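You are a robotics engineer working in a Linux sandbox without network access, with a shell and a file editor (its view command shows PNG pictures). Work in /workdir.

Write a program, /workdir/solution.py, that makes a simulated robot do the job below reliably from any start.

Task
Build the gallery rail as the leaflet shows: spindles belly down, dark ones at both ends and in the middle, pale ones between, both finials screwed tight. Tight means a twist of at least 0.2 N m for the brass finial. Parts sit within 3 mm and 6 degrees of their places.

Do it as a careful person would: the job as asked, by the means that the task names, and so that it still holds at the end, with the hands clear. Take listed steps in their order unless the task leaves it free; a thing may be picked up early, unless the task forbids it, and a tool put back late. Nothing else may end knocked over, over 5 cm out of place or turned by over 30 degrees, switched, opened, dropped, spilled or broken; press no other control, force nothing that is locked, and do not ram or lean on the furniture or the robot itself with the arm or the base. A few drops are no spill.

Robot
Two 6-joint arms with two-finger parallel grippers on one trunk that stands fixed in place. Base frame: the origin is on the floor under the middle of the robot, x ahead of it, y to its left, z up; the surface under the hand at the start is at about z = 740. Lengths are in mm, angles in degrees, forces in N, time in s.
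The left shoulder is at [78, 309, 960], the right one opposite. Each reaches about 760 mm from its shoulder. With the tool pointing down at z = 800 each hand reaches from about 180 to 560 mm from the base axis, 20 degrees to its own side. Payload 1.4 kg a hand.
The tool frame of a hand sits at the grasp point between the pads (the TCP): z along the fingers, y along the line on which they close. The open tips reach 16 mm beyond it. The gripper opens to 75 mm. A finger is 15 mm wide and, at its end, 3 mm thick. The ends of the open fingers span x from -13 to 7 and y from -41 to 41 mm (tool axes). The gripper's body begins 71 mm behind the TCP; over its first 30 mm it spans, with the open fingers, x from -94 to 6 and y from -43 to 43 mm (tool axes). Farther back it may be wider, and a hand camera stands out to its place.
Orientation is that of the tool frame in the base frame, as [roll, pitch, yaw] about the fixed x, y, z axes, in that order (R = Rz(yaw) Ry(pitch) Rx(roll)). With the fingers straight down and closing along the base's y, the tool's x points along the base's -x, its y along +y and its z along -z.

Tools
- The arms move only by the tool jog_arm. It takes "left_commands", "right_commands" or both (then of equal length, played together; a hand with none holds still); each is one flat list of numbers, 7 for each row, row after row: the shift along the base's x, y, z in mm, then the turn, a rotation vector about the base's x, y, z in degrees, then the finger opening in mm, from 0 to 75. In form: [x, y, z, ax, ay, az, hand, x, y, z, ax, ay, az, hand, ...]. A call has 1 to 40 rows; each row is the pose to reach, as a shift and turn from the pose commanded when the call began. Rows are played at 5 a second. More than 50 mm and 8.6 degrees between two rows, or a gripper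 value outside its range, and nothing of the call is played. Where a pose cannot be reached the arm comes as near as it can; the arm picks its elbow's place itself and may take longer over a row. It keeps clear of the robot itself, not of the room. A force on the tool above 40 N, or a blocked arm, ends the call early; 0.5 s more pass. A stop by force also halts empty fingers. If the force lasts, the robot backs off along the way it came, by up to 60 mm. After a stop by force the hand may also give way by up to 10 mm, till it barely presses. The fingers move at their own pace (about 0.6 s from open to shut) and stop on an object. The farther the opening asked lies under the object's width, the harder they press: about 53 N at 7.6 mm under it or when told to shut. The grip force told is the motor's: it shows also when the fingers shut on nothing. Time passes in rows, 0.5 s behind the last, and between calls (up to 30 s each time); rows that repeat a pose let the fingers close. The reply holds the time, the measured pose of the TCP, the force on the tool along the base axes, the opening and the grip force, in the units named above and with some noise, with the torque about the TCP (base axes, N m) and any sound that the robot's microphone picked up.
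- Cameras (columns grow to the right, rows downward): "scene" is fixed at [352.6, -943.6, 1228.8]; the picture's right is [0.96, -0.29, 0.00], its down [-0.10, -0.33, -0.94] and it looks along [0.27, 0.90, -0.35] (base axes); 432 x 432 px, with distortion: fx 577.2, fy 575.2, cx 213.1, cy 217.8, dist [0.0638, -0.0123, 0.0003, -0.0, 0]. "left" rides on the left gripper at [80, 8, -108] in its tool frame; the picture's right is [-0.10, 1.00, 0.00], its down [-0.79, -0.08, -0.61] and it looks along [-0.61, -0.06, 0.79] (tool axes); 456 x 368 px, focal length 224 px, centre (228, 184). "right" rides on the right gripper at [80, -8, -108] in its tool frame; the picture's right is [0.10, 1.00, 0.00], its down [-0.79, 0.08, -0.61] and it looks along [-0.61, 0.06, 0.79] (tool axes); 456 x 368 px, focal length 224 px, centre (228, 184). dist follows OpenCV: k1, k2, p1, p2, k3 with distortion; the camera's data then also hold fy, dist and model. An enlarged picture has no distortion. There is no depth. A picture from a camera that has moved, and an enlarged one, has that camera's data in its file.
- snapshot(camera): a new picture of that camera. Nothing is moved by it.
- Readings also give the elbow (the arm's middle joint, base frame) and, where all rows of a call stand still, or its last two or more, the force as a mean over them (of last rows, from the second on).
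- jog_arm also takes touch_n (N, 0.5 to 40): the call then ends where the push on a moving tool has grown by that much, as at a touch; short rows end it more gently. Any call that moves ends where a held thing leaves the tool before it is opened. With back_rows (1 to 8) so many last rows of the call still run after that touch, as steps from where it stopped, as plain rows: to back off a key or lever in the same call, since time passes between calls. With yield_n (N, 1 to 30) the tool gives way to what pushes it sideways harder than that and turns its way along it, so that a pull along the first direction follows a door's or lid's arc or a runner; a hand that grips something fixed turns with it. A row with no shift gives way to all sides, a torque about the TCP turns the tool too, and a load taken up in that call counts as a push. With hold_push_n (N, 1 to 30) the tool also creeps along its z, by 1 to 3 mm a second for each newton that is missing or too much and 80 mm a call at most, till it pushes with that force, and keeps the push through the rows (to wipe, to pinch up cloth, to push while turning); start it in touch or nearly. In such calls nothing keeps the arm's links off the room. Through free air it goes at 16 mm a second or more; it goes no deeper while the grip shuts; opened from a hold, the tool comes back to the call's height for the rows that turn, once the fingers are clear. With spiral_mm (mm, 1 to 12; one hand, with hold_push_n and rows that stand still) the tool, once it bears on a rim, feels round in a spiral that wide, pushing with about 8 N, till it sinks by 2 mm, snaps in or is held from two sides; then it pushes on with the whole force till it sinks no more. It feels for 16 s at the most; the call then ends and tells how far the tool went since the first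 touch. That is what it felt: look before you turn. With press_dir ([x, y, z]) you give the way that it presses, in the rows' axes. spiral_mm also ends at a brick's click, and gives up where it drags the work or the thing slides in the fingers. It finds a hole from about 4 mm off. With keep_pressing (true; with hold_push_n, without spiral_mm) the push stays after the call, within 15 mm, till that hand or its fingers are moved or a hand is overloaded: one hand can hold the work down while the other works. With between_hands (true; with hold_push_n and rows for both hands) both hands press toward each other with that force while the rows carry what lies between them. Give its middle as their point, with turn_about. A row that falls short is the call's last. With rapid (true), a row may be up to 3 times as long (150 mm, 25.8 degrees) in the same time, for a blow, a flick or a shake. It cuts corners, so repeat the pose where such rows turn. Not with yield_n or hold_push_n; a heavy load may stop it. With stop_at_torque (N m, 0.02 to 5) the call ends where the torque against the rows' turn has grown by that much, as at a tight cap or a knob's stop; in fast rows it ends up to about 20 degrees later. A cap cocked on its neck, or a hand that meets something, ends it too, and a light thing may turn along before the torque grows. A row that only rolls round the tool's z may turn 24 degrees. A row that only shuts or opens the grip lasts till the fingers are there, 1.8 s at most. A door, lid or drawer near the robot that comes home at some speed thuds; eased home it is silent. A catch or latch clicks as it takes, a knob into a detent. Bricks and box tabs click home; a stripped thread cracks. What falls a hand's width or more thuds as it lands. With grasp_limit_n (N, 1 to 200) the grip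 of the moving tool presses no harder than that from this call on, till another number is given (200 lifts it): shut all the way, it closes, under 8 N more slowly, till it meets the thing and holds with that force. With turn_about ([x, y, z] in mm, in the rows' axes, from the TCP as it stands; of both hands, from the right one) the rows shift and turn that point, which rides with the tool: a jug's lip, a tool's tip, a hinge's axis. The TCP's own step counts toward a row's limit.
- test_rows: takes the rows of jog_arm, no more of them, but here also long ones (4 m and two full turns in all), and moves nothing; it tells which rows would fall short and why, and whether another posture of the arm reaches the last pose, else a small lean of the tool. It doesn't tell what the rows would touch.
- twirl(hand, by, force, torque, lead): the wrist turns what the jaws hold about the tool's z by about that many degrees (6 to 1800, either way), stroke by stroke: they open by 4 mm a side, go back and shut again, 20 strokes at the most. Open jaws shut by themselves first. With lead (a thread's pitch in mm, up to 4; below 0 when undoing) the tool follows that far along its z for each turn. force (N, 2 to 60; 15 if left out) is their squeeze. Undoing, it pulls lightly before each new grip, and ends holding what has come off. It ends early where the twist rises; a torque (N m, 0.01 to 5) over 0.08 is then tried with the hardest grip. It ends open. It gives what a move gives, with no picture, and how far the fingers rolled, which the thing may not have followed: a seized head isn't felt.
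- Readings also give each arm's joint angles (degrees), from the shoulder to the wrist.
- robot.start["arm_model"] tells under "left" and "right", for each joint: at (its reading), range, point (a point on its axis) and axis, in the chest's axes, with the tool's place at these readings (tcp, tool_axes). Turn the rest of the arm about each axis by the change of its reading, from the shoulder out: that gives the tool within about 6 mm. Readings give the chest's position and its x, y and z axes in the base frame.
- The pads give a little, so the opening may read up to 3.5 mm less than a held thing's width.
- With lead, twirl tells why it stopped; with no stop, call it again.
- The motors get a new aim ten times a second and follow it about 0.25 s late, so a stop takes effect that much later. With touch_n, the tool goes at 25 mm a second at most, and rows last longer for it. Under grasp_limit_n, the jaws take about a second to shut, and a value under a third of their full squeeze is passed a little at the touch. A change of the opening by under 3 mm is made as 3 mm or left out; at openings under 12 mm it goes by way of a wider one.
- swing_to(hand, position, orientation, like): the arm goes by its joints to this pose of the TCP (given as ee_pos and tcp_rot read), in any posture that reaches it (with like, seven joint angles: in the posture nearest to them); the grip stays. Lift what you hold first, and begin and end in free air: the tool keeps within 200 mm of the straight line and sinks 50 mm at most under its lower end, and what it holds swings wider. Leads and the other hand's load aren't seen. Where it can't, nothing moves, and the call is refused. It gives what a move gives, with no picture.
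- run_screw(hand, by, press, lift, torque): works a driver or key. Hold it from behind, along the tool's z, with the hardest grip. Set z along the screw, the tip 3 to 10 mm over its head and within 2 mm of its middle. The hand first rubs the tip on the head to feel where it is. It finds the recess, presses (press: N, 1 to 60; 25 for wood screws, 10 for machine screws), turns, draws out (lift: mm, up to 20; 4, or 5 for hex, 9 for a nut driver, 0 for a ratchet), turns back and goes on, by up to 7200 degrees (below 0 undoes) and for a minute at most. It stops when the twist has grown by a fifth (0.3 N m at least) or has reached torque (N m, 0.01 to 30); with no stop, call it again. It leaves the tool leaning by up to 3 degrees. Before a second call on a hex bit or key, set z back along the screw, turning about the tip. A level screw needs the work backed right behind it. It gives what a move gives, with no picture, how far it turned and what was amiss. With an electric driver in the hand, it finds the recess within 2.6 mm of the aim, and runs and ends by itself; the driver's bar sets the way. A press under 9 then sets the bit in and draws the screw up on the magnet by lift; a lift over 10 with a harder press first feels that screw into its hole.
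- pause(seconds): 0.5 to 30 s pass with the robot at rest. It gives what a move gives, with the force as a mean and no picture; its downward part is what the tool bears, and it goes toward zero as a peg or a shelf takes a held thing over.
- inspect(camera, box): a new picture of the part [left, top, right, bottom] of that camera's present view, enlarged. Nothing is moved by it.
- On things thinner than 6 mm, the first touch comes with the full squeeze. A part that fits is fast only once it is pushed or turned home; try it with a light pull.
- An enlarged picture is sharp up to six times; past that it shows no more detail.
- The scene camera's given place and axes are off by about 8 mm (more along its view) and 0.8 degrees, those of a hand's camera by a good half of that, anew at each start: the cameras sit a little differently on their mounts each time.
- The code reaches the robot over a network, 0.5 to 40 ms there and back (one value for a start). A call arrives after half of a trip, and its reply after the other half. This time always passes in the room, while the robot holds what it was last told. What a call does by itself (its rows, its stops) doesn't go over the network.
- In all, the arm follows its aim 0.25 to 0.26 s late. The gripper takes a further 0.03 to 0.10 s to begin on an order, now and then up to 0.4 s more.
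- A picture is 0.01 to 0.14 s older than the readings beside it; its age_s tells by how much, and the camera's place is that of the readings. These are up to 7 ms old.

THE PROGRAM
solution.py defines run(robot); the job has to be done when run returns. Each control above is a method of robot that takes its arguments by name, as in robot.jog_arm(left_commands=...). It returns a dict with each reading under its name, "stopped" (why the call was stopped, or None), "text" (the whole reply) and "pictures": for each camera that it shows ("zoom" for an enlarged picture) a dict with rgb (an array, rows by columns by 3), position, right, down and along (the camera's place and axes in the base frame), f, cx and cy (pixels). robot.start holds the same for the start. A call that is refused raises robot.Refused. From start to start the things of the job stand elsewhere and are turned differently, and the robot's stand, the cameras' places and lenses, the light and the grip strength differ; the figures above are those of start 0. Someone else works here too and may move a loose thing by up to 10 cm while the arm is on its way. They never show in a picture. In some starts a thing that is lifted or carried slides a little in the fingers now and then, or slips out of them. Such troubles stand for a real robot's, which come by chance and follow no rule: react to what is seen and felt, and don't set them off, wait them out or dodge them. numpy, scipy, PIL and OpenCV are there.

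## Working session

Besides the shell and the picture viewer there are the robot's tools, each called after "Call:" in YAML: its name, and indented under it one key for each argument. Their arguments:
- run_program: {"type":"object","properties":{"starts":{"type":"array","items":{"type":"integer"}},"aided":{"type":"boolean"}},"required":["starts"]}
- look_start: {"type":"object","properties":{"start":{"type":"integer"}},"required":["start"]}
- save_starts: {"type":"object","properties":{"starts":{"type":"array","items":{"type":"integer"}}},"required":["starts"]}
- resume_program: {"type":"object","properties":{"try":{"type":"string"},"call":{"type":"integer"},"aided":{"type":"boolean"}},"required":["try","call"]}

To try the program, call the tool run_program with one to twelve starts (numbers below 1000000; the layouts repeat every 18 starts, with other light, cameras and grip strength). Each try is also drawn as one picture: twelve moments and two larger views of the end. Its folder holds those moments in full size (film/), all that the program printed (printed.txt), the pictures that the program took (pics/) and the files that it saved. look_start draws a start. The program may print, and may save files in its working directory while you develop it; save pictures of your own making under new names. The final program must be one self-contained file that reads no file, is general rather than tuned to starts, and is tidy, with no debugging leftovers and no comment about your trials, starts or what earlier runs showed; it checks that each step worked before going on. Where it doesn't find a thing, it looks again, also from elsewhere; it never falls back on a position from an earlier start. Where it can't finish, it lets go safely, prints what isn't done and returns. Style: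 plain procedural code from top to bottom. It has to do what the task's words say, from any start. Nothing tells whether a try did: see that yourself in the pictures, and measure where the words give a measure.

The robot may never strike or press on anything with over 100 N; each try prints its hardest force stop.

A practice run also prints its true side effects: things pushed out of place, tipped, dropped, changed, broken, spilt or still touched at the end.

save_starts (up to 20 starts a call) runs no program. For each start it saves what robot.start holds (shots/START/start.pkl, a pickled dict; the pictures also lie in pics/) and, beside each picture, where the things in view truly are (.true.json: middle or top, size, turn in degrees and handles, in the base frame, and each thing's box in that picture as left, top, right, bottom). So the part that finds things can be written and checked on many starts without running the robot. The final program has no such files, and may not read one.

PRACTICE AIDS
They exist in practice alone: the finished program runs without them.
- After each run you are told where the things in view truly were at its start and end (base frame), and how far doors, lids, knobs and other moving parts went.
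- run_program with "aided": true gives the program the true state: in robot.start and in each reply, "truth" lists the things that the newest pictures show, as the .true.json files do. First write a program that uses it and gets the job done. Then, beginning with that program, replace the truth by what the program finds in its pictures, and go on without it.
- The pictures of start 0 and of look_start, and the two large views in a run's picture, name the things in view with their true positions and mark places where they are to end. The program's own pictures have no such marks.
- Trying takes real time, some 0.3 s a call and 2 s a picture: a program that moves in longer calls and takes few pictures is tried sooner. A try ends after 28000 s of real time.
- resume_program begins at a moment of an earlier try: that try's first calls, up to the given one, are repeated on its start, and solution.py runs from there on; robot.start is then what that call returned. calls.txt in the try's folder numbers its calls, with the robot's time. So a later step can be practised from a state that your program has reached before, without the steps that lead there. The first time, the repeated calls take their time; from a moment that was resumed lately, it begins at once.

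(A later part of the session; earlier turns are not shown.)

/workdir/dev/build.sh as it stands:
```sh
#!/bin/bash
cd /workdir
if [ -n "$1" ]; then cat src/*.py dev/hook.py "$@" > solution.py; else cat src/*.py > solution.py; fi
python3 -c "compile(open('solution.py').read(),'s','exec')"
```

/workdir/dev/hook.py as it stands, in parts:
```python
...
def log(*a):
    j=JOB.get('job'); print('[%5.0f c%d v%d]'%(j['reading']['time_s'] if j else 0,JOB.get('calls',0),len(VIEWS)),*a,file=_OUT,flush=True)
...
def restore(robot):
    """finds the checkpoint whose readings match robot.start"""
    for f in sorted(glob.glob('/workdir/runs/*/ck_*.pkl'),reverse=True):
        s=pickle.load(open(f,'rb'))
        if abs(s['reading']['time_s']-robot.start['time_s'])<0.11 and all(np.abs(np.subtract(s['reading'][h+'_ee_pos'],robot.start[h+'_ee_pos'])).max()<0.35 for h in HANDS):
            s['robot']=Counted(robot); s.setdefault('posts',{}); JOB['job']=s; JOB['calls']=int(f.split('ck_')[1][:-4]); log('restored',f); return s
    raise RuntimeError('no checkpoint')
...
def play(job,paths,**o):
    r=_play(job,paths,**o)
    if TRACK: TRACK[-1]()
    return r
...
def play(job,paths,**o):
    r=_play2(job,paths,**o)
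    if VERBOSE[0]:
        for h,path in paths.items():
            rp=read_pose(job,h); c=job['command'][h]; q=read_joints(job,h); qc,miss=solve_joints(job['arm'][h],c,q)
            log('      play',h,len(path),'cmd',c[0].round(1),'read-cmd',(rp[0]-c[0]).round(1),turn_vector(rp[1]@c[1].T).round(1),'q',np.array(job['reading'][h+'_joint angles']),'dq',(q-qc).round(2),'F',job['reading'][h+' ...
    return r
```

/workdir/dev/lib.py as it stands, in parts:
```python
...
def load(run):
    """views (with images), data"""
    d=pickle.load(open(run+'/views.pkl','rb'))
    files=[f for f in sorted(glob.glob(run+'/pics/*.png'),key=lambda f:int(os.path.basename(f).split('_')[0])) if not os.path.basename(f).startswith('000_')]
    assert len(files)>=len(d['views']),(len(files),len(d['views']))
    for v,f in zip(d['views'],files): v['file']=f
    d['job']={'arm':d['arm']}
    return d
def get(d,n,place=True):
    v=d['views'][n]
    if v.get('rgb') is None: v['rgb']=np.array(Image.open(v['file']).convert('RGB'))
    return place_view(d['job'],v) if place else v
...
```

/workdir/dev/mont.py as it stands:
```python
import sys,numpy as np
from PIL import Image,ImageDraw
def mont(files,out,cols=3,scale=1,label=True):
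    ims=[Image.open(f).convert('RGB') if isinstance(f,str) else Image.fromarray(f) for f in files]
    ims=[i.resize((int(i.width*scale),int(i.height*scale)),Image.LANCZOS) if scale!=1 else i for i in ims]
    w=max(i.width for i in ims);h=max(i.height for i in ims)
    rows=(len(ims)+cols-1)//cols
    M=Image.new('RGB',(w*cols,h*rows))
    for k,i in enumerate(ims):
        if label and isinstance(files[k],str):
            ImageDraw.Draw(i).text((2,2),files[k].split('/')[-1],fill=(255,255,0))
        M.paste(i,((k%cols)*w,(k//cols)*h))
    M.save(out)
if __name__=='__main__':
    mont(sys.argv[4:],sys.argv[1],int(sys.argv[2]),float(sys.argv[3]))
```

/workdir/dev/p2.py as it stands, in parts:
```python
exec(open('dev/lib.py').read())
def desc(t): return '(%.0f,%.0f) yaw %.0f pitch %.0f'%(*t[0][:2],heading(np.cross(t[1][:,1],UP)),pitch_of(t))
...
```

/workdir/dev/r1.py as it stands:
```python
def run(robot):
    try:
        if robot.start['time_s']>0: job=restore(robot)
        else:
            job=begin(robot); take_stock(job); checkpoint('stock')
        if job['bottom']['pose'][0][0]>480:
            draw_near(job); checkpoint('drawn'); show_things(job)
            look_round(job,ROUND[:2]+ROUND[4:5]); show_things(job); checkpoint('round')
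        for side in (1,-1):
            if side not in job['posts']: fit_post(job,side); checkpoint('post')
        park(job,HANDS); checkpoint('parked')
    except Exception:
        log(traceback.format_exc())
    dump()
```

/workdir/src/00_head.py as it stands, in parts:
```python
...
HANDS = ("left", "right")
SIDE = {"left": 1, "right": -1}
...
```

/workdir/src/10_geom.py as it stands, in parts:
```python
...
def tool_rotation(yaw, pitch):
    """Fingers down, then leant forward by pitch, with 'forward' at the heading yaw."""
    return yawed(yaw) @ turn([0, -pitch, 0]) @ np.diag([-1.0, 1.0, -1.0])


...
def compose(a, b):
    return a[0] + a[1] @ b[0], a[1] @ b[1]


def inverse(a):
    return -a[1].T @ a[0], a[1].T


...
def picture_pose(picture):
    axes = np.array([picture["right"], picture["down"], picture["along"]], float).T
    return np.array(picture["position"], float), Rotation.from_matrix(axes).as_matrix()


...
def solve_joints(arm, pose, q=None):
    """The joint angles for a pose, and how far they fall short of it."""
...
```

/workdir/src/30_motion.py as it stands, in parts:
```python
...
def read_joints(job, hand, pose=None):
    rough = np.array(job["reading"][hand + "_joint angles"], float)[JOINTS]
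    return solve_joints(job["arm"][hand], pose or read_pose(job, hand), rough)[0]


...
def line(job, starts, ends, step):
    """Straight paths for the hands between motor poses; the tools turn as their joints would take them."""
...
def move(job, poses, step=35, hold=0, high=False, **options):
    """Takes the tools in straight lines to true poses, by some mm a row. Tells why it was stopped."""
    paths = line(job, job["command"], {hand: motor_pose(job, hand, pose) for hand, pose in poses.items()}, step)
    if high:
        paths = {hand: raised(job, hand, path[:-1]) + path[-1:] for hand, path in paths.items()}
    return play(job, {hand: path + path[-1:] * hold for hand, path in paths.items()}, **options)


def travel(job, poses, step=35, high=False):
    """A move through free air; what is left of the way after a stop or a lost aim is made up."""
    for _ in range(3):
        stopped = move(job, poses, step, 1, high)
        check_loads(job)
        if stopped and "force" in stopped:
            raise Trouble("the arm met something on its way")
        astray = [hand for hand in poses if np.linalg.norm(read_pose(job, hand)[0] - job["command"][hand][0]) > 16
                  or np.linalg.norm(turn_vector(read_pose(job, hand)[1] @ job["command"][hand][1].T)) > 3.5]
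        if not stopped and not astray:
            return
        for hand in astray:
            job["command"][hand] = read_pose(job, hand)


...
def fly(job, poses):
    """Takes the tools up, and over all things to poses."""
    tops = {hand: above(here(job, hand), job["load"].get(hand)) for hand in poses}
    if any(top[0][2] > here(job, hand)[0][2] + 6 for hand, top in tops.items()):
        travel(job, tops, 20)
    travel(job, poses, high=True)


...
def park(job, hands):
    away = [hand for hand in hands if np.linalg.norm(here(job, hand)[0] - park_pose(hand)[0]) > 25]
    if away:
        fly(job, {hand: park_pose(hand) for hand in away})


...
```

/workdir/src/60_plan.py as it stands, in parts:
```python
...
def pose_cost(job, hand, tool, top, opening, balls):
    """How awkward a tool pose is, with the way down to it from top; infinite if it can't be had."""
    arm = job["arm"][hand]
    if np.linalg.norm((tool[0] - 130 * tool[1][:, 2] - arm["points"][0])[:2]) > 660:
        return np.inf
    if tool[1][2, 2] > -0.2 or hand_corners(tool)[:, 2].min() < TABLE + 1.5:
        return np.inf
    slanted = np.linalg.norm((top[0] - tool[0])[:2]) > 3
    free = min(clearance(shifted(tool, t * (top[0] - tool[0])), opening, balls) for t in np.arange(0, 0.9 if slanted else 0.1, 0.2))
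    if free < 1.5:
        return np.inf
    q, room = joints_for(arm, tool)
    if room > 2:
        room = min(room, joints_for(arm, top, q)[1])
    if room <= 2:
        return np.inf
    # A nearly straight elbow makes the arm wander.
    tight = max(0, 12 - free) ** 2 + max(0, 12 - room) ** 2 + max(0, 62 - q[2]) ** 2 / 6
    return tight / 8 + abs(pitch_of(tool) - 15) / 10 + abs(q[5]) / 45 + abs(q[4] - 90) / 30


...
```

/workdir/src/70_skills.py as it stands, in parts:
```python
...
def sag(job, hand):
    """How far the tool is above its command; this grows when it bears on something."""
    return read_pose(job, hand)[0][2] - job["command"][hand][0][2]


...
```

View /workdir/out/fits.png

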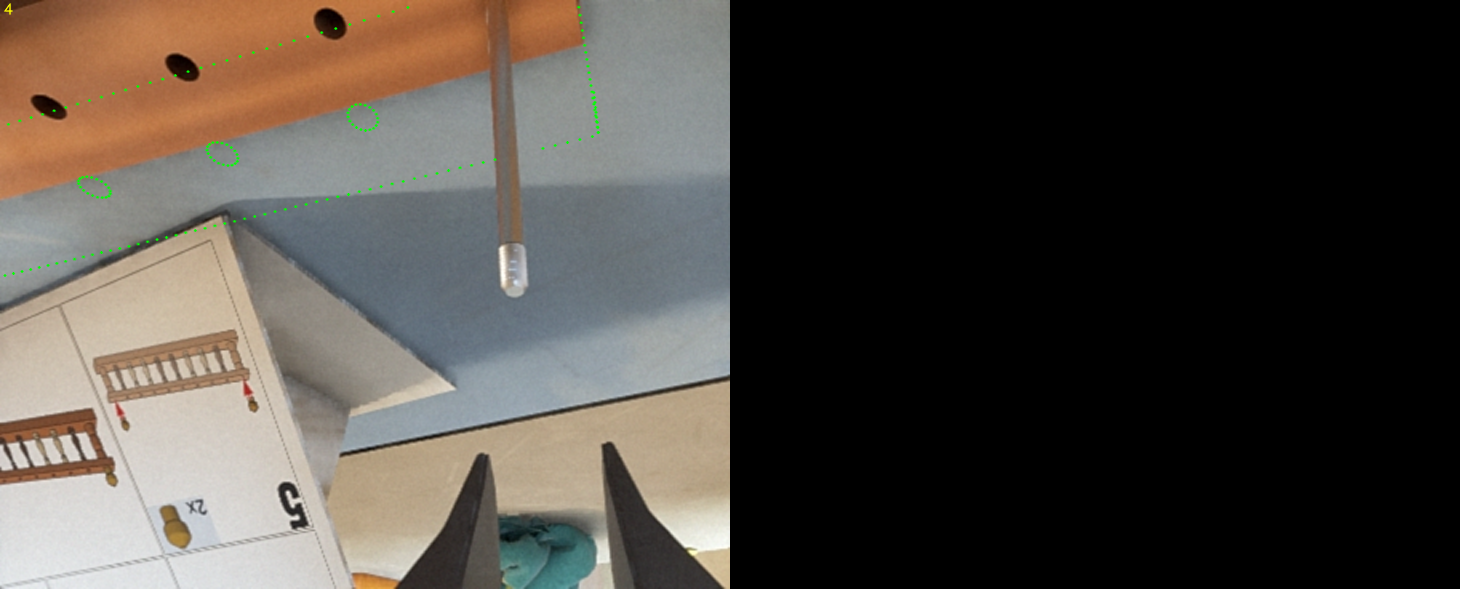

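```bash
cd /workdir && python3 - <<'EOF'
exec(open('dev/lib.py').read())
d=load('runs/019_start7'); v=get(d,4,False)
print({k:x for k,x in v.items() if k not in('rgb','solids')})
print(open(v['file'].replace('.png','.json')).read())
f=[x for x in d['fits'] if x['n']==4][0]; print(f['start'],f['pose'])
EOF
tail -5 runs/019_start7/calls.txt; ls runs/019_start7/pics
```

```text
{'hand': 'left', 'f': 388.5, 'gap': 26.4, 'centre': array([339.3, 318.5]), 'q': array([12.85, 59.26, 41.42, 48.6 , 90.35, -0.93]), 'tool': (array([641.67, 165.31, 887.37]), array([[-0.79,  0.25,  0.56],
       [ 0.2 ,  0.97, -0.14],
       [-0.57,  0.  , -0.82]])), 'camera': (array([517.14, 204.58, 929.87]), array([[ 0.33,  0.26,  0.91],
       [ 0.94, -0.15, -0.29],
       [ 0.06,  0.95, -0.3 ]])), 'n': 4, 'call': 143, 'load': {}, 'file': 'runs/019_start7/pics/166_zoom.png'}
{"position": [510.9, 206.9, 931.9], "right": [0.314, 0.9472, 0.0633], "down": [0.333, -0.1723, 0.9271], "along": [0.8891, -0.2701, -0.3695], "f": 388.5, "cx": 339.8, "cy": 319.0, "age_s": 0.122}
(array([615.86, -49.21, 740.  ]), array([[ 0.11, -0.99,  0.  ],
       [ 0.99,  0.11,  0.  ],
       [ 0.  ,  0.  ,  1.  ]])) (array([617.89, -49.08, 740.  ]), array([[ 0.12, -0.99,  0.  ],
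       [ 0.99,  0.12,  0.  ],
       [ 0.  ,  0.  ,  1.  ]]))
139 136.7 s jog_arm
140 137.9 s jog_arm
141 140.2 s jog_arm
142 146.7 s jog_arm
143 146.8 s inspect
107_zoom.json
107_zoom.png
109_zoom.json
109_zoom.png
135_zoom.json
135_zoom.png
137_zoom.json
137_zoom.png
166_zoom.json
166_zoom.png
```

```bash
cd /workdir && cat > dev/x1.py <<'EOF'
def run(robot):
    try:
        job=restore(robot); h='left'; R=job['robot']
        def poll(n):
            out=[]
            for k in range(n):
                pic=robot.inspect(camera=h,box=[0,0,76,61])['pictures']['zoom']
                tool=compose(picture_pose(pic),inverse(job['arm'][h]['mount']))
                out.append('%.0f'%(tool[0][2]-job['command'][h][0][2]))
            log('  z',' '.join(out))
        for x in (560,590,610):
            play(job,line(job,job['command'],{h:(np.array([450,172,935.]),tool_rotation(-15,31))},30))
            goal=(np.array([x,172,900.]),tool_rotation(-15,31))
            path=line(job,job['command'],{h:goal},35)[h]
            play(job,{h:path+path[-1:]})
            log('IK',solve_joints(job['arm'][h],goal,read_joints(job,h))[0],job['reading']['left_joint angles'],sag(job,h))
            poll(24)
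            log('time',R.pause(seconds=0.5)['time_s'])
        goal=(np.array([628,172,890.]),tool_rotation(-15,31))
        play(job,line(job,job['command'],{h:goal},5)); log('IK',solve_joints(job['arm'][h],goal,read_joints(job,h))[0],job['reading']['left_joint angles'],sag(job,h)); poll(24)
        log('time',R.pause(seconds=0.5)['time_s'])
    except Exception:
        log(traceback.format_exc())
EOF
dev/build.sh dev/x1.py
```

```text
(no output)
```

Call:
resume_program:
  try: "runs/012_start7"
  call: 91

```text
start 7: the program ran to its end; ended at 96 s after 107 calls; force stops 0; side effects: none; picture: runs/020_start7/film.png
truly, at the start (base frame, mm): bottom rail middle [599.0, -46.0, 798.0], turned -96.0 degrees; top rail middle [435.0, -55.0, 747.0], turned -89.0 degrees; end post middle [505.0, 189.0, 775.0], turned -50.0 degrees; end post middle [365.0, -156.0, 775.0], turned 176.0 degrees; dark spindle middle [522.0, 255.0, 797.0], turned -85.0 degrees; pale spindle middle [566.0, 259.0, 797.0], turned -85.0 degrees; pale spindle middle [581.0, -352.0, 797.0], turned -96.0 degrees; dark spindle middle [538.0, -347.0, 797.0], turned -96.0 degrees; dark spindle middle [609.0, 263.0, 797.0], turned -85.0 degrees; pale spindle middle [494.0, -343.0, 797.0], turned -96.0 degrees; pale spindle middle [653.0, 267.0, 797.0], turned -85.0 degrees; dark spindle middle [625.0, -357.0, 797.0], turned -96.0 degrees; brass finial middle [499.0, 374.0, 757.0], turned -56.0 degrees; brass finial middle [507.0, -430.0, 757.0], turned -89.0 degrees; spindle block middle [588.0, 261.0, 751.0], turned -85.0 degrees; spindle block middle [560.0, -350.0, 751.0], turned -96.0 degrees
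truly, at the end (base frame, mm): bottom rail middle [599.0, -46.0, 798.0], turned -96.0 degrees; top rail middle [435.0, -55.0, 747.0], turned -89.0 degrees; end post middle [505.0, 189.0, 775.0], turned -50.0 degrees; end post middle [365.0, -156.0, 775.0], turned 176.0 degrees; dark spindle middle [522.0, 255.0, 797.0], turned -85.0 degrees; pale spindle middle [566.0, 259.0, 797.0], turned -85.0 degrees; pale spindle middle [581.0, -352.0, 797.0], turned -96.0 degrees; dark spindle middle [538.0, -347.0, 797.0], turned -96.0 degrees; dark spindle middle [609.0, 263.0, 797.0], turned -85.0 degrees; pale spindle middle [494.0, -343.0, 797.0], turned -96.0 degrees; pale spindle middle [653.0, 267.0, 797.0], turned -85.0 degrees; dark spindle middle [625.0, -357.0, 797.0], turned -96.0 degrees; brass finial middle [499.0, 374.0, 757.0], turned -56.0 degrees; brass finial middle [507.0, -430.0, 757.0], turned -89.0 degrees; spindle block middle [588.0, 261.0, 751.0], turned -85.0 degrees; leaflet middle [786.0, -180.0, 873.0], turned -86.0 degrees
```

```bash
cd /workdir && cut -c1-330 runs/020_start7/out.txt; sed -n '92,122p' runs/020_start7/calls.txt | tr '\n' ' '
```

```text
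[   76 c91 v0] restored /workdir/runs/012_start7/ck_91.pkl
[   80 c93 v0] IK [14.3  37.59 75.41 36.   89.64 -0.6 ] [14.2, 37.6, 0.0, 74.9, 36.5, 89.8, -0.3] 2.0
[   80 c93 v0]   z 2 2 2 2 2 2 2 2 2 2 2 2 2 2 2 2 2 2 2 2 2 2 2 2
[   80 c94 v0] time 81.9
[   85 c96 v0] IK [13.45 45.26 62.41 41.35 89.2  -1.33] [13.6, 44.6, 0.0, 62.8, 41.3, 89.5, -0.8] 3.7000000000000455
[   85 c96 v0]   z 4 4 4 4 4 4 4 4 4 4 4 4 4 4 4 4 4 4 4 4 4 4 4 4
[   85 c97 v0] time 87.0
[   90 c99 v0] IK [12.93 51.45 51.37 46.2  88.94 -1.77] [13.1, 52.1, 0.0, 48.7, 47.5, 89.2, -1.3] 8.0
[   90 c99 v0]   z 8 8 8 8 6 5 5 5 5 5 5 5 5 5 5 5 5 5 5 5 5 5 5 5
[   90 c100 v0] time 92.2
[   94 c101 v0] IK [12.5  58.39 40.76 49.88 88.72 -2.14] [12.8, 58.5, 0.0, 39.8, 50.6, 89.0, -1.6] 3.2999999999999545
[   94 c101 v0]   z 3 3 3 3 3 3 3 3 4 4 4 4 4 4 4 4 4 4 4 4 4 4 4 4
[   94 c102 v0] time 95.8
92 78.5 s jog_arm 93 80.0 s jog_arm 94 80.0 s inspect 95 80.1 s inspect 96 80.1 s inspect 97 80.2 s inspect 98 80.2 s inspect 99 80.2 s inspect 100 80.3 s inspect 101 80.3 s inspect 102 80.3 s inspect 103 80.4 s inspect 104 80.4 s inspect 105 80.5 s inspect 106 80.5 s inspect 107 80.5 s inspect 108 80.6 s inspect 109 80.6 s inspect 110 80.7 s inspect 111 80.7 s inspect 112 80.7 s inspect 113 80.8 s inspect 114 80.8 s inspect 115 80.8 s inspect 116 80.9 s inspect 117 80.9 s inspect 118 81.9 s pause 119 83.3 s jog_arm 120 85.0 s jog_arm 121 85.1 s inspect 122 85.1 s inspect 
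```

```bash
cd /workdir && cat > dev/x2.py <<'EOF'
def run(robot):
    try:
        log(robot.start['text'])
        for k in range(12):
            pic=robot.inspect(camera='left',box=[32,0,295,212])['pictures']['zoom']
            log(pic['position'],pic['along'],pic.get('age_s'))
        for k in range(2):
            r=robot.pause(seconds=0.5); log({k:r[k] for k in r if k.startswith('left')})
        robot.inspect(camera='left',box=[32,0,295,212]); robot.snapshot(camera='scene')
    except Exception:
        log(traceback.format_exc())
EOF
dev/build.sh dev/x2.py
```

```text
(no output)
```

Call:
resume_program:
  try: "runs/019_start7"
  call: 142

```text
start 7: the program ran to its end; ended at 149 s after 16 calls; force stops 0; side effects: none; picture: runs/021_start7/film.png
truly, at the start (base frame, mm): bottom rail middle [599.0, -46.0, 798.0], turned -96.0 degrees; top rail middle [435.0, -55.0, 747.0], turned -89.0 degrees; end post middle [505.0, 189.0, 775.0], turned -50.0 degrees; end post middle [365.0, -156.0, 775.0], turned 176.0 degrees; dark spindle middle [522.0, 255.0, 797.0], turned -85.0 degrees; pale spindle middle [566.0, 259.0, 797.0], turned -85.0 degrees; pale spindle middle [581.0, -352.0, 797.0], turned -96.0 degrees; dark spindle middle [538.0, -347.0, 797.0], turned -96.0 degrees; dark spindle middle [609.0, 263.0, 797.0], turned -85.0 degrees; pale spindle middle [494.0, -343.0, 797.0], turned -96.0 degrees; pale spindle middle [653.0, 267.0, 797.0], turned -85.0 degrees; dark spindle middle [625.0, -357.0, 797.0], turned -96.0 degrees; brass finial middle [499.0, 374.0, 757.0], turned -56.0 degrees; brass finial middle [507.0, -430.0, 757.0], turned -89.0 degrees; spindle block middle [588.0, 261.0, 751.0], turned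 -85.0 degrees; spindle block middle [560.0, -350.0, 751.0], turned -96.0 degrees
truly, at the end (base frame, mm): bottom rail middle [599.0, -46.0, 798.0], turned -96.0 degrees; top rail middle [435.0, -55.0, 747.0], turned -89.0 degrees; end post middle [352.0, 313.0, 775.0], turned -33.0 degrees; end post middle [310.0, -455.0, 775.0], turned 130.0 degrees; dark spindle middle [522.0, 255.0, 797.0], turned -85.0 degrees; pale spindle middle [566.0, 259.0, 797.0], turned -85.0 degrees; pale spindle middle [581.0, -352.0, 797.0], turned -96.0 degrees; dark spindle middle [538.0, -347.0, 797.0], turned -96.0 degrees; dark spindle middle [609.0, 263.0, 797.0], turned -85.0 degrees; pale spindle middle [494.0, -343.0, 797.0], turned -96.0 degrees; pale spindle middle [653.0, 267.0, 797.0], turned -85.0 degrees; dark spindle middle [625.0, -357.0, 797.0], turned -96.0 degrees; brass finial middle [499.0, 374.0, 757.0], turned -56.0 degrees; brass finial middle [507.0, -430.0, 757.0], turned -89.0 degrees; spindle block middle [588.0, 261.0, 751.0], turned -85.0 degrees; spindle block middle [560.0, -350.0, 751.0], turned -96.0 degrees
```

```bash
cd /workdir && cut -c1-430 runs/021_start7/out.txt; F=($(ls runs/021_start7/pics/*.png | grep -v /000)); python3 dev/mont.py out/m.png 3 1 ${F[0]} ${F[3]} ${F[6]} ${F[11]} ${F[12]} ${F[13]}
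```

```text
[    0 c0 v0] time_s: 146.7
left_ee_pos: [628.8, 171.2, 879.4]
left_tcp_rot: [179.1, 30.7, 166.0]
left_force: [10.8, -1.7, 2.6]
left_ft_torque: [0.0, 0.12, 0.03]
left_finger_gap: 26.4
left_grip_force: 0.1
left_joint angles: [12.9, 59.1, 0.0, 41.7, 48.5, 90.3, -0.9]
left_elbow: [300.0, 244.9, 1095.9]
right_ee_pos: [576.8, -259.5, 885.6]
right_tcp_rot: [179.8, 22.8, -178.8]
right_force: [-5.0, -0.1, -0.7]
right_ft_torque: [0.01, -0.01, 0.01]
right_finger_gap: 26.4
right_grip_force: 0.1
right_joint angles: [4.6, 47.2, 0.0, 60.0, 50.0, 91.1, 3.1]
right_elbow: [273.1, -282.9, 1138.8]
left joints allow a turn about the tool's z of: [120.0, -120.0]
right joints allow a turn about the tool's z of: [110.0, -120.0]
chest position: [0.1, 0.0, 960.0]
chest axes: [[1.0, 0.0, 0.0], [0.0, 1.0, 0.0], [0.0, 0.0, 1.0]]
[    0 c0 v0] [510.9 207.3 931.6] [ 0.89 -0.27 -0.37] 0.122
[    0 c0 v0] [510.9 207.2 931.6] [ 0.89 -0.27 -0.37] 0.106
[    0 c0 v0] [510.8 207.2 931.4] [ 0.89 -0.27 -0.37] 0.112
[    0 c0 v0] [510.7 207.2 931.3] [ 0.89 -0.27 -0.37] 0.119
[    0 c0 v0] [510.7 207.2 931.3] [ 0.89 -0.27 -0.37] 0.116
[    0 c0 v0] [510.6 207.2 931.2] [ 0.89 -0.27 -0.37] 0.122
[    0 c0 v0] [510.6 207.2 931.2] [ 0.89 -0.27 -0.37] 0.095
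[    0 c0 v0] [510.6 207.2 931.2] [ 0.89 -0.27 -0.37] 0.125
[    0 c0 v0] [510.6 207.2 931.2] [ 0.89 -0.27 -0.37] 0.099
[    0 c0 v0] [510.6 207.2 931.1] [ 0.89 -0.27 -0.37] 0.105
[    0 c0 v0] [510.7 207.1 931.6] [ 0.89 -0.27 -0.37] 0.112
[    0 c0 v0] [509.9 207.  930.7] [ 0.89 -0.27 -0.37] 0.109
[    0 c0 v0] {'left_ee_pos': [626.9, 171.3, 876.6], 'left_tcp_rot': [179.1, 30.2, 166.0], 'left_force': [7.6, -1.4, 1.6], 'left_mean force': [7.2, -1.53, 2.04], 'left_ft_torque': [-0.01, 0.07, 0.05], 'left_finger_gap': 26.4, 'left_grip_force': 0.0, 'left_joint angles': [13.0, 59.1, 0.0, 42.2, 48.5, 90.4, -0.9], 'left_elbow': [300.0, 244.9, 1095.9]}
[    0 c0 v0] {'left_ee_pos': [626.8, 171.3, 876.5], 'left_tcp_rot': [179.1, 30.2, 166.0], 'left_force': [7.4, -1.7, 3.0], 'left_mean force': [7.59, -1.85, 2.12], 'left_ft_torque': [0.01, 0.12, 0.02], 'left_finger_gap': 26.4, 'left_grip_force': 0.1, 'left_joint angles': [13.0, 59.1, 0.0, 42.2, 48.5, 90.4, -0.9], 'left_elbow': [300.0, 244.9, 1095.9]}
```

View /workdir/out/m.png

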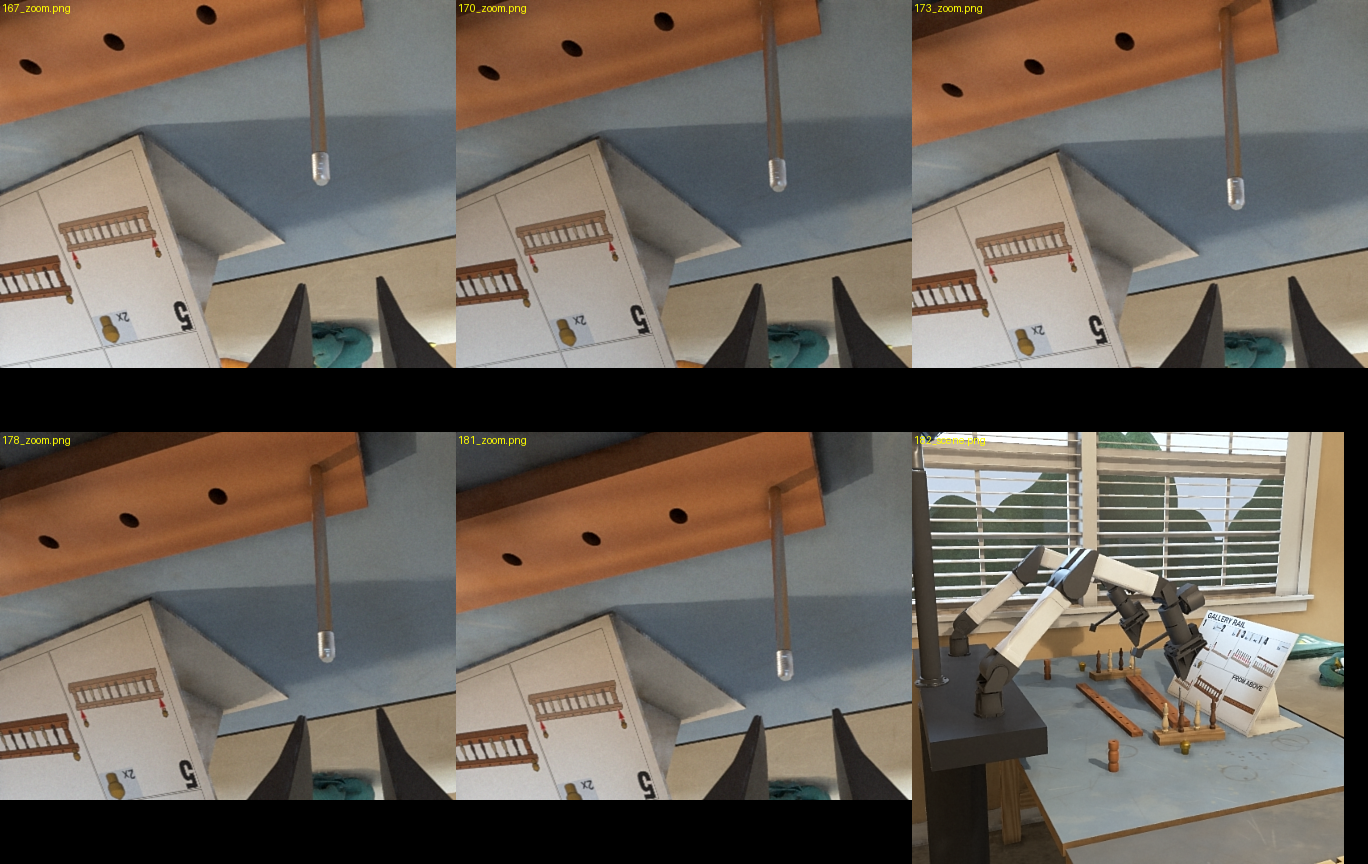

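```bash
cd /workdir && cat > dev/x1.py <<'EOF'
def run(robot):
    try:
        job=restore(robot); R=job['robot']
        def shot(h):
            pic=robot.snapshot(camera=h)['pictures'][h]
            tool=compose(picture_pose(pic),inverse(job['arm'][h]['mount']))
            return cv2.cvtColor(np.asarray(pic['rgb']),cv2.COLOR_RGB2GRAY),tool[0][2]-job['command'][h][0][2]
        def poll(h):
            S=[shot(h)]
            for k in range(4):
                R.pause(seconds=0.5); S.append(shot(h))
            pts=cv2.goodFeaturesToTrack(S[-1][0][:130],60,0.02,8)
            out=[]
            for im,z in S[:-1]:
                p,ok,_=cv2.calcOpticalFlowPyrLK(S[-1][0],im,pts,None,winSize=(21,21),maxLevel=3)
                out.append('%.1f(%.0f)'%(np.median((p-pts)[ok.ravel()>0,0,1]),z))
            log('  flow',' '.join(out),'%.0f'%S[-1][1])
        for h in HANDS:
          for x in (560,590,610,625,638):
            fly(job,{h:(np.array([450,SIDE[h]*200,935.]),tool_rotation(-15*SIDE[h],35))})
            fly(job,{h:(np.array([x,SIDE[h]*165,887.]),tool_rotation(-15*SIDE[h],35))})
            log(h,x,job['reading'][h+'_joint angles'],job['reading'][h+'_force'])
            poll(h)
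          park(job,[h])
    except Exception:
        log(traceback.format_exc())
EOF
dev/build.sh dev/x1.py
```

```text
(no output)
```

Call:
resume_program:
  try: "runs/012_start7"
  call: 91

```text
start 7: the program ran to its end; ended at 163 s after 112 calls; force stops 0; side effects: none; picture: runs/022_start7/film.png
truly, at the start (base frame, mm): bottom rail middle [599.0, -46.0, 798.0], turned -96.0 degrees; top rail middle [435.0, -55.0, 747.0], turned -89.0 degrees; end post middle [505.0, 189.0, 775.0], turned -50.0 degrees; end post middle [365.0, -156.0, 775.0], turned 176.0 degrees; dark spindle middle [522.0, 255.0, 797.0], turned -85.0 degrees; pale spindle middle [566.0, 259.0, 797.0], turned -85.0 degrees; pale spindle middle [581.0, -352.0, 797.0], turned -96.0 degrees; dark spindle middle [538.0, -347.0, 797.0], turned -96.0 degrees; dark spindle middle [609.0, 263.0, 797.0], turned -85.0 degrees; pale spindle middle [494.0, -343.0, 797.0], turned -96.0 degrees; pale spindle middle [653.0, 267.0, 797.0], turned -85.0 degrees; dark spindle middle [625.0, -357.0, 797.0], turned -96.0 degrees; brass finial middle [499.0, 374.0, 757.0], turned -56.0 degrees; brass finial middle [507.0, -430.0, 757.0], turned -89.0 degrees; spindle block middle [588.0, 261.0, 751.0], turned -85.0 degrees; spindle block middle [560.0, -350.0, 751.0], turned -96.0 degrees
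truly, at the end (base frame, mm): bottom rail middle [599.0, -46.0, 798.0], turned -96.0 degrees; top rail middle [435.0, -55.0, 747.0], turned -89.0 degrees; end post middle [505.0, 189.0, 775.0], turned -50.0 degrees; end post middle [365.0, -156.0, 775.0], turned 176.0 degrees; pale spindle middle [566.0, 259.0, 797.0], turned -85.0 degrees; pale spindle middle [581.0, -352.0, 797.0], turned -96.0 degrees; dark spindle middle [538.0, -347.0, 797.0], turned -96.0 degrees; dark spindle middle [609.0, 263.0, 797.0], turned -85.0 degrees; pale spindle middle [494.0, -343.0, 797.0], turned -96.0 degrees; pale spindle middle [653.0, 267.0, 797.0], turned -85.0 degrees; dark spindle middle [625.0, -357.0, 797.0], turned -96.0 degrees; brass finial middle [499.0, 374.0, 757.0], turned -56.0 degrees; brass finial middle [507.0, -430.0, 757.0], turned -89.0 degrees; spindle block middle [560.0, -350.0, 751.0], turned -96.0 degrees
```

```bash
cd /workdir && cut -c1-330 runs/022_start7/out.txt
```

```text
[   76 c91 v0] restored /workdir/runs/012_start7/ck_91.pkl
[   80 c93 v0] left 560 [14.7, 36.2, 0.0, 82.2, 31.1, 90.9, 0.1] [-2.2, 0.2, -1.0]
[   80 c97 v0]   flow 0.2(2) 0.2(2) 0.1(2) 0.1(2) 2
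[   88 c99 v0] left 590 [14.4, 42.6, 0.0, 71.7, 35.2, 90.8, 0.0] [-2.7, -0.4, 0.1]
[   88 c103 v0]   flow 0.2(1) 0.0(1) 0.1(1) 0.1(1) 1
[   95 c105 v0] left 610 [13.8, 48.6, 0.0, 60.1, 40.0, 90.8, -0.4] [0.9, -0.1, 0.8]
[   95 c109 v0]   flow -0.5(6) -0.5(6) -0.2(6) 0.0(6) 6
[  103 c111 v0] left 625 [13.4, 53.3, 0.0, 50.8, 44.3, 90.7, -0.8] [6.6, -2.2, 2.6]
[  103 c115 v0]   flow -11.6(9) -1.1(8) -0.7(7) -0.4(7) 7
[  112 c117 v0] left 638 [13.1, 59.2, 0.0, 41.6, 49.6, 90.6, -1.0] [9.3, -2.2, 2.2]
[  112 c121 v0]   flow -33.1(-1) -0.4(-4) -0.4(-4) -0.1(-4) -4
[  124 c124 v0] right 560 [15.6, 34.7, 0.0, 84.5, 28.2, 89.1, -0.8] [-2.6, -1.6, -0.1]
[  124 c128 v0]   flow 6.0(2) 0.1(2) 0.0(2) 0.0(2) 2
[  131 c130 v0] right 590 [14.8, 41.4, 0.0, 73.2, 32.5, 89.0, -1.3] [-3.5, -1.0, 0.8]
[  131 c134 v0]   flow 0.1(3) 0.1(3) 0.1(3) 0.0(3) 3
[  139 c136 v0] right 610 [14.2, 45.7, 0.0, 65.7, 35.7, 88.9, -1.7] [-4.0, 0.1, -0.2]
[  139 c140 v0]   flow 0.1(3) 0.1(3) 0.0(3) 0.0(3) 3
[  147 c142 v0] right 625 [14.0, 50.2, 0.0, 57.5, 39.2, 88.7, -1.9] [8.0, 2.6, 0.9]
[  147 c146 v0]   flow -0.0(3) -0.1(2) -0.1(2) -0.1(2) 2
[  155 c148 v0] right 638 [13.5, 54.7, 0.0, 48.9, 43.1, 88.5, -2.3] [-1.3, 0.1, 0.6]
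[  155 c152 v0]   flow -0.3(6) -0.2(6) -0.1(5) -0.1(5) 5
```

```bash
cd /workdir
python3 - <<'EOF'
p='/workdir/src/30_motion.py'; s=open(p).read()
s=s.replace('''    """A move through free air; what is left of the way after a stop or a lost aim is made up."""
    for _ in range(3):
        stopped = move(job, poses, step, 1, high)''','''    """A move through free air, with time to settle; what is left of the way after a stop or a lost aim is made up."""
    for _ in range(3):
        stopped = move(job, poses, step, 1 + int(step / 8), high)''')
open(p,'w').write(s)
p='/workdir/src/60_plan.py'; s=open(p).read()
s=s.replace("max(0, 62 - q[2]) ** 2 / 6","max(0, 72 - q[2]) ** 2 / 6")
open(p,'w').write(s)
EOF
dev/build.sh dev/x1.py
```

```text
(no output)
```

Call:
resume_program:
  try: "runs/012_start7"
  call: 91

```text
start 7: the program ran to its end; ended at 181 s after 112 calls; force stops 0; side effects: none; picture: runs/023_start7/film.png
truly, at the start (base frame, mm): bottom rail middle [599.0, -46.0, 798.0], turned -96.0 degrees; top rail middle [435.0, -55.0, 747.0], turned -89.0 degrees; end post middle [505.0, 189.0, 775.0], turned -50.0 degrees; end post middle [365.0, -156.0, 775.0], turned 176.0 degrees; dark spindle middle [522.0, 255.0, 797.0], turned -85.0 degrees; pale spindle middle [566.0, 259.0, 797.0], turned -85.0 degrees; pale spindle middle [581.0, -352.0, 797.0], turned -96.0 degrees; dark spindle middle [538.0, -347.0, 797.0], turned -96.0 degrees; dark spindle middle [609.0, 263.0, 797.0], turned -85.0 degrees; pale spindle middle [494.0, -343.0, 797.0], turned -96.0 degrees; pale spindle middle [653.0, 267.0, 797.0], turned -85.0 degrees; dark spindle middle [625.0, -357.0, 797.0], turned -96.0 degrees; brass finial middle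 [499.0, 374.0, 757.0], turned -56.0 degrees; brass finial middle [507.0, -430.0, 757.0], turned -89.0 degrees; spindle block middle [588.0, 261.0, 751.0], turned -85.0 degrees; spindle block middle [560.0, -350.0, 751.0], turned -96.0 degrees
truly, at the end (base frame, mm): bottom rail middle [599.0, -46.0, 798.0], turned -96.0 degrees; top rail middle [435.0, -55.0, 747.0], turned -89.0 degrees; end post middle [505.0, 189.0, 775.0], turned -50.0 degrees; end post middle [365.0, -156.0, 775.0], turned 176.0 degrees; pale spindle middle [566.0, 259.0, 797.0], turned -85.0 degrees; pale spindle middle [581.0, -352.0, 797.0], turned -96.0 degrees; dark spindle middle [538.0, -347.0, 797.0], turned -96.0 degrees; dark spindle middle [609.0, 263.0, 797.0], turned -85.0 degrees; pale spindle middle [494.0, -343.0, 797.0], turned -96.0 degrees; pale spindle middle [653.0, 267.0, 797.0], turned -85.0 degrees; dark spindle middle [625.0, -357.0, 797.0], turned -96.0 degrees; brass finial middle [499.0, 374.0, 757.0], turned -56.0 degrees; brass finial middle [507.0, -430.0, 757.0], turned -89.0 degrees; spindle block middle [560.0, -350.0, 751.0], turned -96.0 degrees
```

```bash
cd /workdir && cut -c1-330 runs/023_start7/out.txt; dev/build.sh dev/r1.py
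```

```text
[   76 c91 v0] restored /workdir/runs/012_start7/ck_91.pkl
[   81 c93 v0] left 560 [14.7, 36.1, 0.0, 82.2, 31.1, 90.9, 0.1] [-2.5, 0.7, 0.0]
[   81 c97 v0]   flow 0.3(2) 0.2(2) 0.1(2) 0.1(2) 2
[   91 c99 v0] left 590 [14.4, 42.4, 0.0, 71.8, 35.2, 90.9, 0.0] [-2.9, -0.1, -0.7]
[   91 c103 v0]   flow 0.4(1) 0.1(1) 0.1(1) 0.1(1) 1
[  100 c105 v0] left 610 [13.9, 48.6, 0.0, 60.2, 40.0, 90.8, -0.4] [-0.4, -0.6, 1.5]
[  100 c109 v0]   flow -0.5(5) -0.6(5) -0.5(5) -0.2(5) 5
[  110 c111 v0] left 625 [13.5, 53.4, 0.0, 51.1, 44.4, 90.7, -0.8] [4.8, -1.7, 2.0]
[  110 c115 v0]   flow -1.2(7) -1.4(7) -0.7(7) -0.4(6) 6
[  120 c117 v0] left 638 [13.2, 58.9, 0.0, 42.5, 49.1, 90.6, -0.9] [8.6, -3.4, 2.5]
[  120 c121 v0]   flow -0.6(-3) -0.4(-3) -0.4(-3) -0.1(-3) -3
[  134 c124 v0] right 560 [15.7, 34.6, 0.0, 84.4, 28.0, 89.2, -0.6] [-2.0, -1.7, -1.1]
[  134 c128 v0]   flow 0.1(3) 0.1(3) 0.1(3) -0.0(3) 3
[  143 c130 v0] right 590 [14.8, 41.4, 0.0, 73.1, 32.5, 89.2, -1.0] [-3.0, -0.4, -0.9]
[  143 c134 v0]   flow 0.1(3) 0.1(3) 0.0(3) 0.0(3) 3
[  153 c136 v0] right 610 [14.1, 45.5, 0.0, 66.0, 35.6, 88.7, -1.8] [-2.8, -1.1, 0.6]
[  153 c140 v0]   flow 0.1(3) 0.1(3) 0.1(3) 0.1(3) 3
[  162 c142 v0] right 625 [13.9, 50.3, 0.0, 57.6, 39.2, 88.6, -1.8] [-3.8, -1.3, 0.1]
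[  162 c146 v0]   flow 0.1(2) 0.1(2) 0.1(2) 0.0(2) 2
[  172 c148 v0] right 638 [13.4, 54.8, 0.0, 48.8, 43.3, 88.4, -2.2] [-3.4, -1.0, 0.0]
[  172 c152 v0]   flow -0.1(5) -0.0(5) -0.0(5) 0.0(5) 5
```

Call:
resume_program:
  try: "runs/012_start7"
  call: 91

```text
start 7: the program ran to its end; ended at 304 s after 193 calls; force stops 0; side effects: none; picture: runs/024_start7/film.png
truly, at the start (base frame, mm): bottom rail middle [599.0, -46.0, 798.0], turned -96.0 degrees; top rail middle [435.0, -55.0, 747.0], turned -89.0 degrees; end post middle [505.0, 189.0, 775.0], turned -50.0 degrees; end post middle [365.0, -156.0, 775.0], turned 176.0 degrees; dark spindle middle [522.0, 255.0, 797.0], turned -85.0 degrees; pale spindle middle [566.0, 259.0, 797.0], turned -85.0 degrees; pale spindle middle [581.0, -352.0, 797.0], turned -96.0 degrees; dark spindle middle [538.0, -347.0, 797.0], turned -96.0 degrees; dark spindle middle [609.0, 263.0, 797.0], turned -85.0 degrees; pale spindle middle [494.0, -343.0, 797.0], turned -96.0 degrees; pale spindle middle [653.0, 267.0, 797.0], turned -85.0 degrees; dark spindle middle [625.0, -357.0, 797.0], turned -96.0 degrees; brass finial middle [499.0, 374.0, 757.0], turned -56.0 degrees; brass finial middle [507.0, -430.0, 757.0], turned -89.0 degrees; spindle block middle [588.0, 261.0, 751.0], turned -85.0 degrees; spindle block middle [560.0, -350.0, 751.0], turned -96.0 degrees
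truly, at the end (base frame, mm): bottom rail middle [417.0, -38.0, 798.0], turned -90.0 degrees; top rail middle [333.0, -54.0, 747.0], turned -89.0 degrees; end post middle [415.0, 177.0, 795.0], turned -37.0 degrees; end post middle [419.0, -252.0, 795.0], turned 158.0 degrees; dark spindle middle [522.0, 255.0, 797.0], turned -85.0 degrees; pale spindle middle [566.0, 259.0, 797.0], turned -85.0 degrees; pale spindle middle [581.0, -352.0, 797.0], turned -96.0 degrees; dark spindle middle [538.0, -347.0, 797.0], turned -96.0 degrees; dark spindle middle [609.0, 263.0, 797.0], turned -85.0 degrees; pale spindle middle [494.0, -343.0, 797.0], turned -96.0 degrees; pale spindle middle [653.0, 267.0, 797.0], turned -85.0 degrees; dark spindle middle [625.0, -357.0, 797.0], turned -96.0 degrees; brass finial middle [499.0, 374.0, 757.0], turned -56.0 degrees; brass finial middle [507.0, -430.0, 757.0], turned -89.0 degrees; spindle block middle [560.0, -350.0, 751.0], turned -96.0 degrees
```

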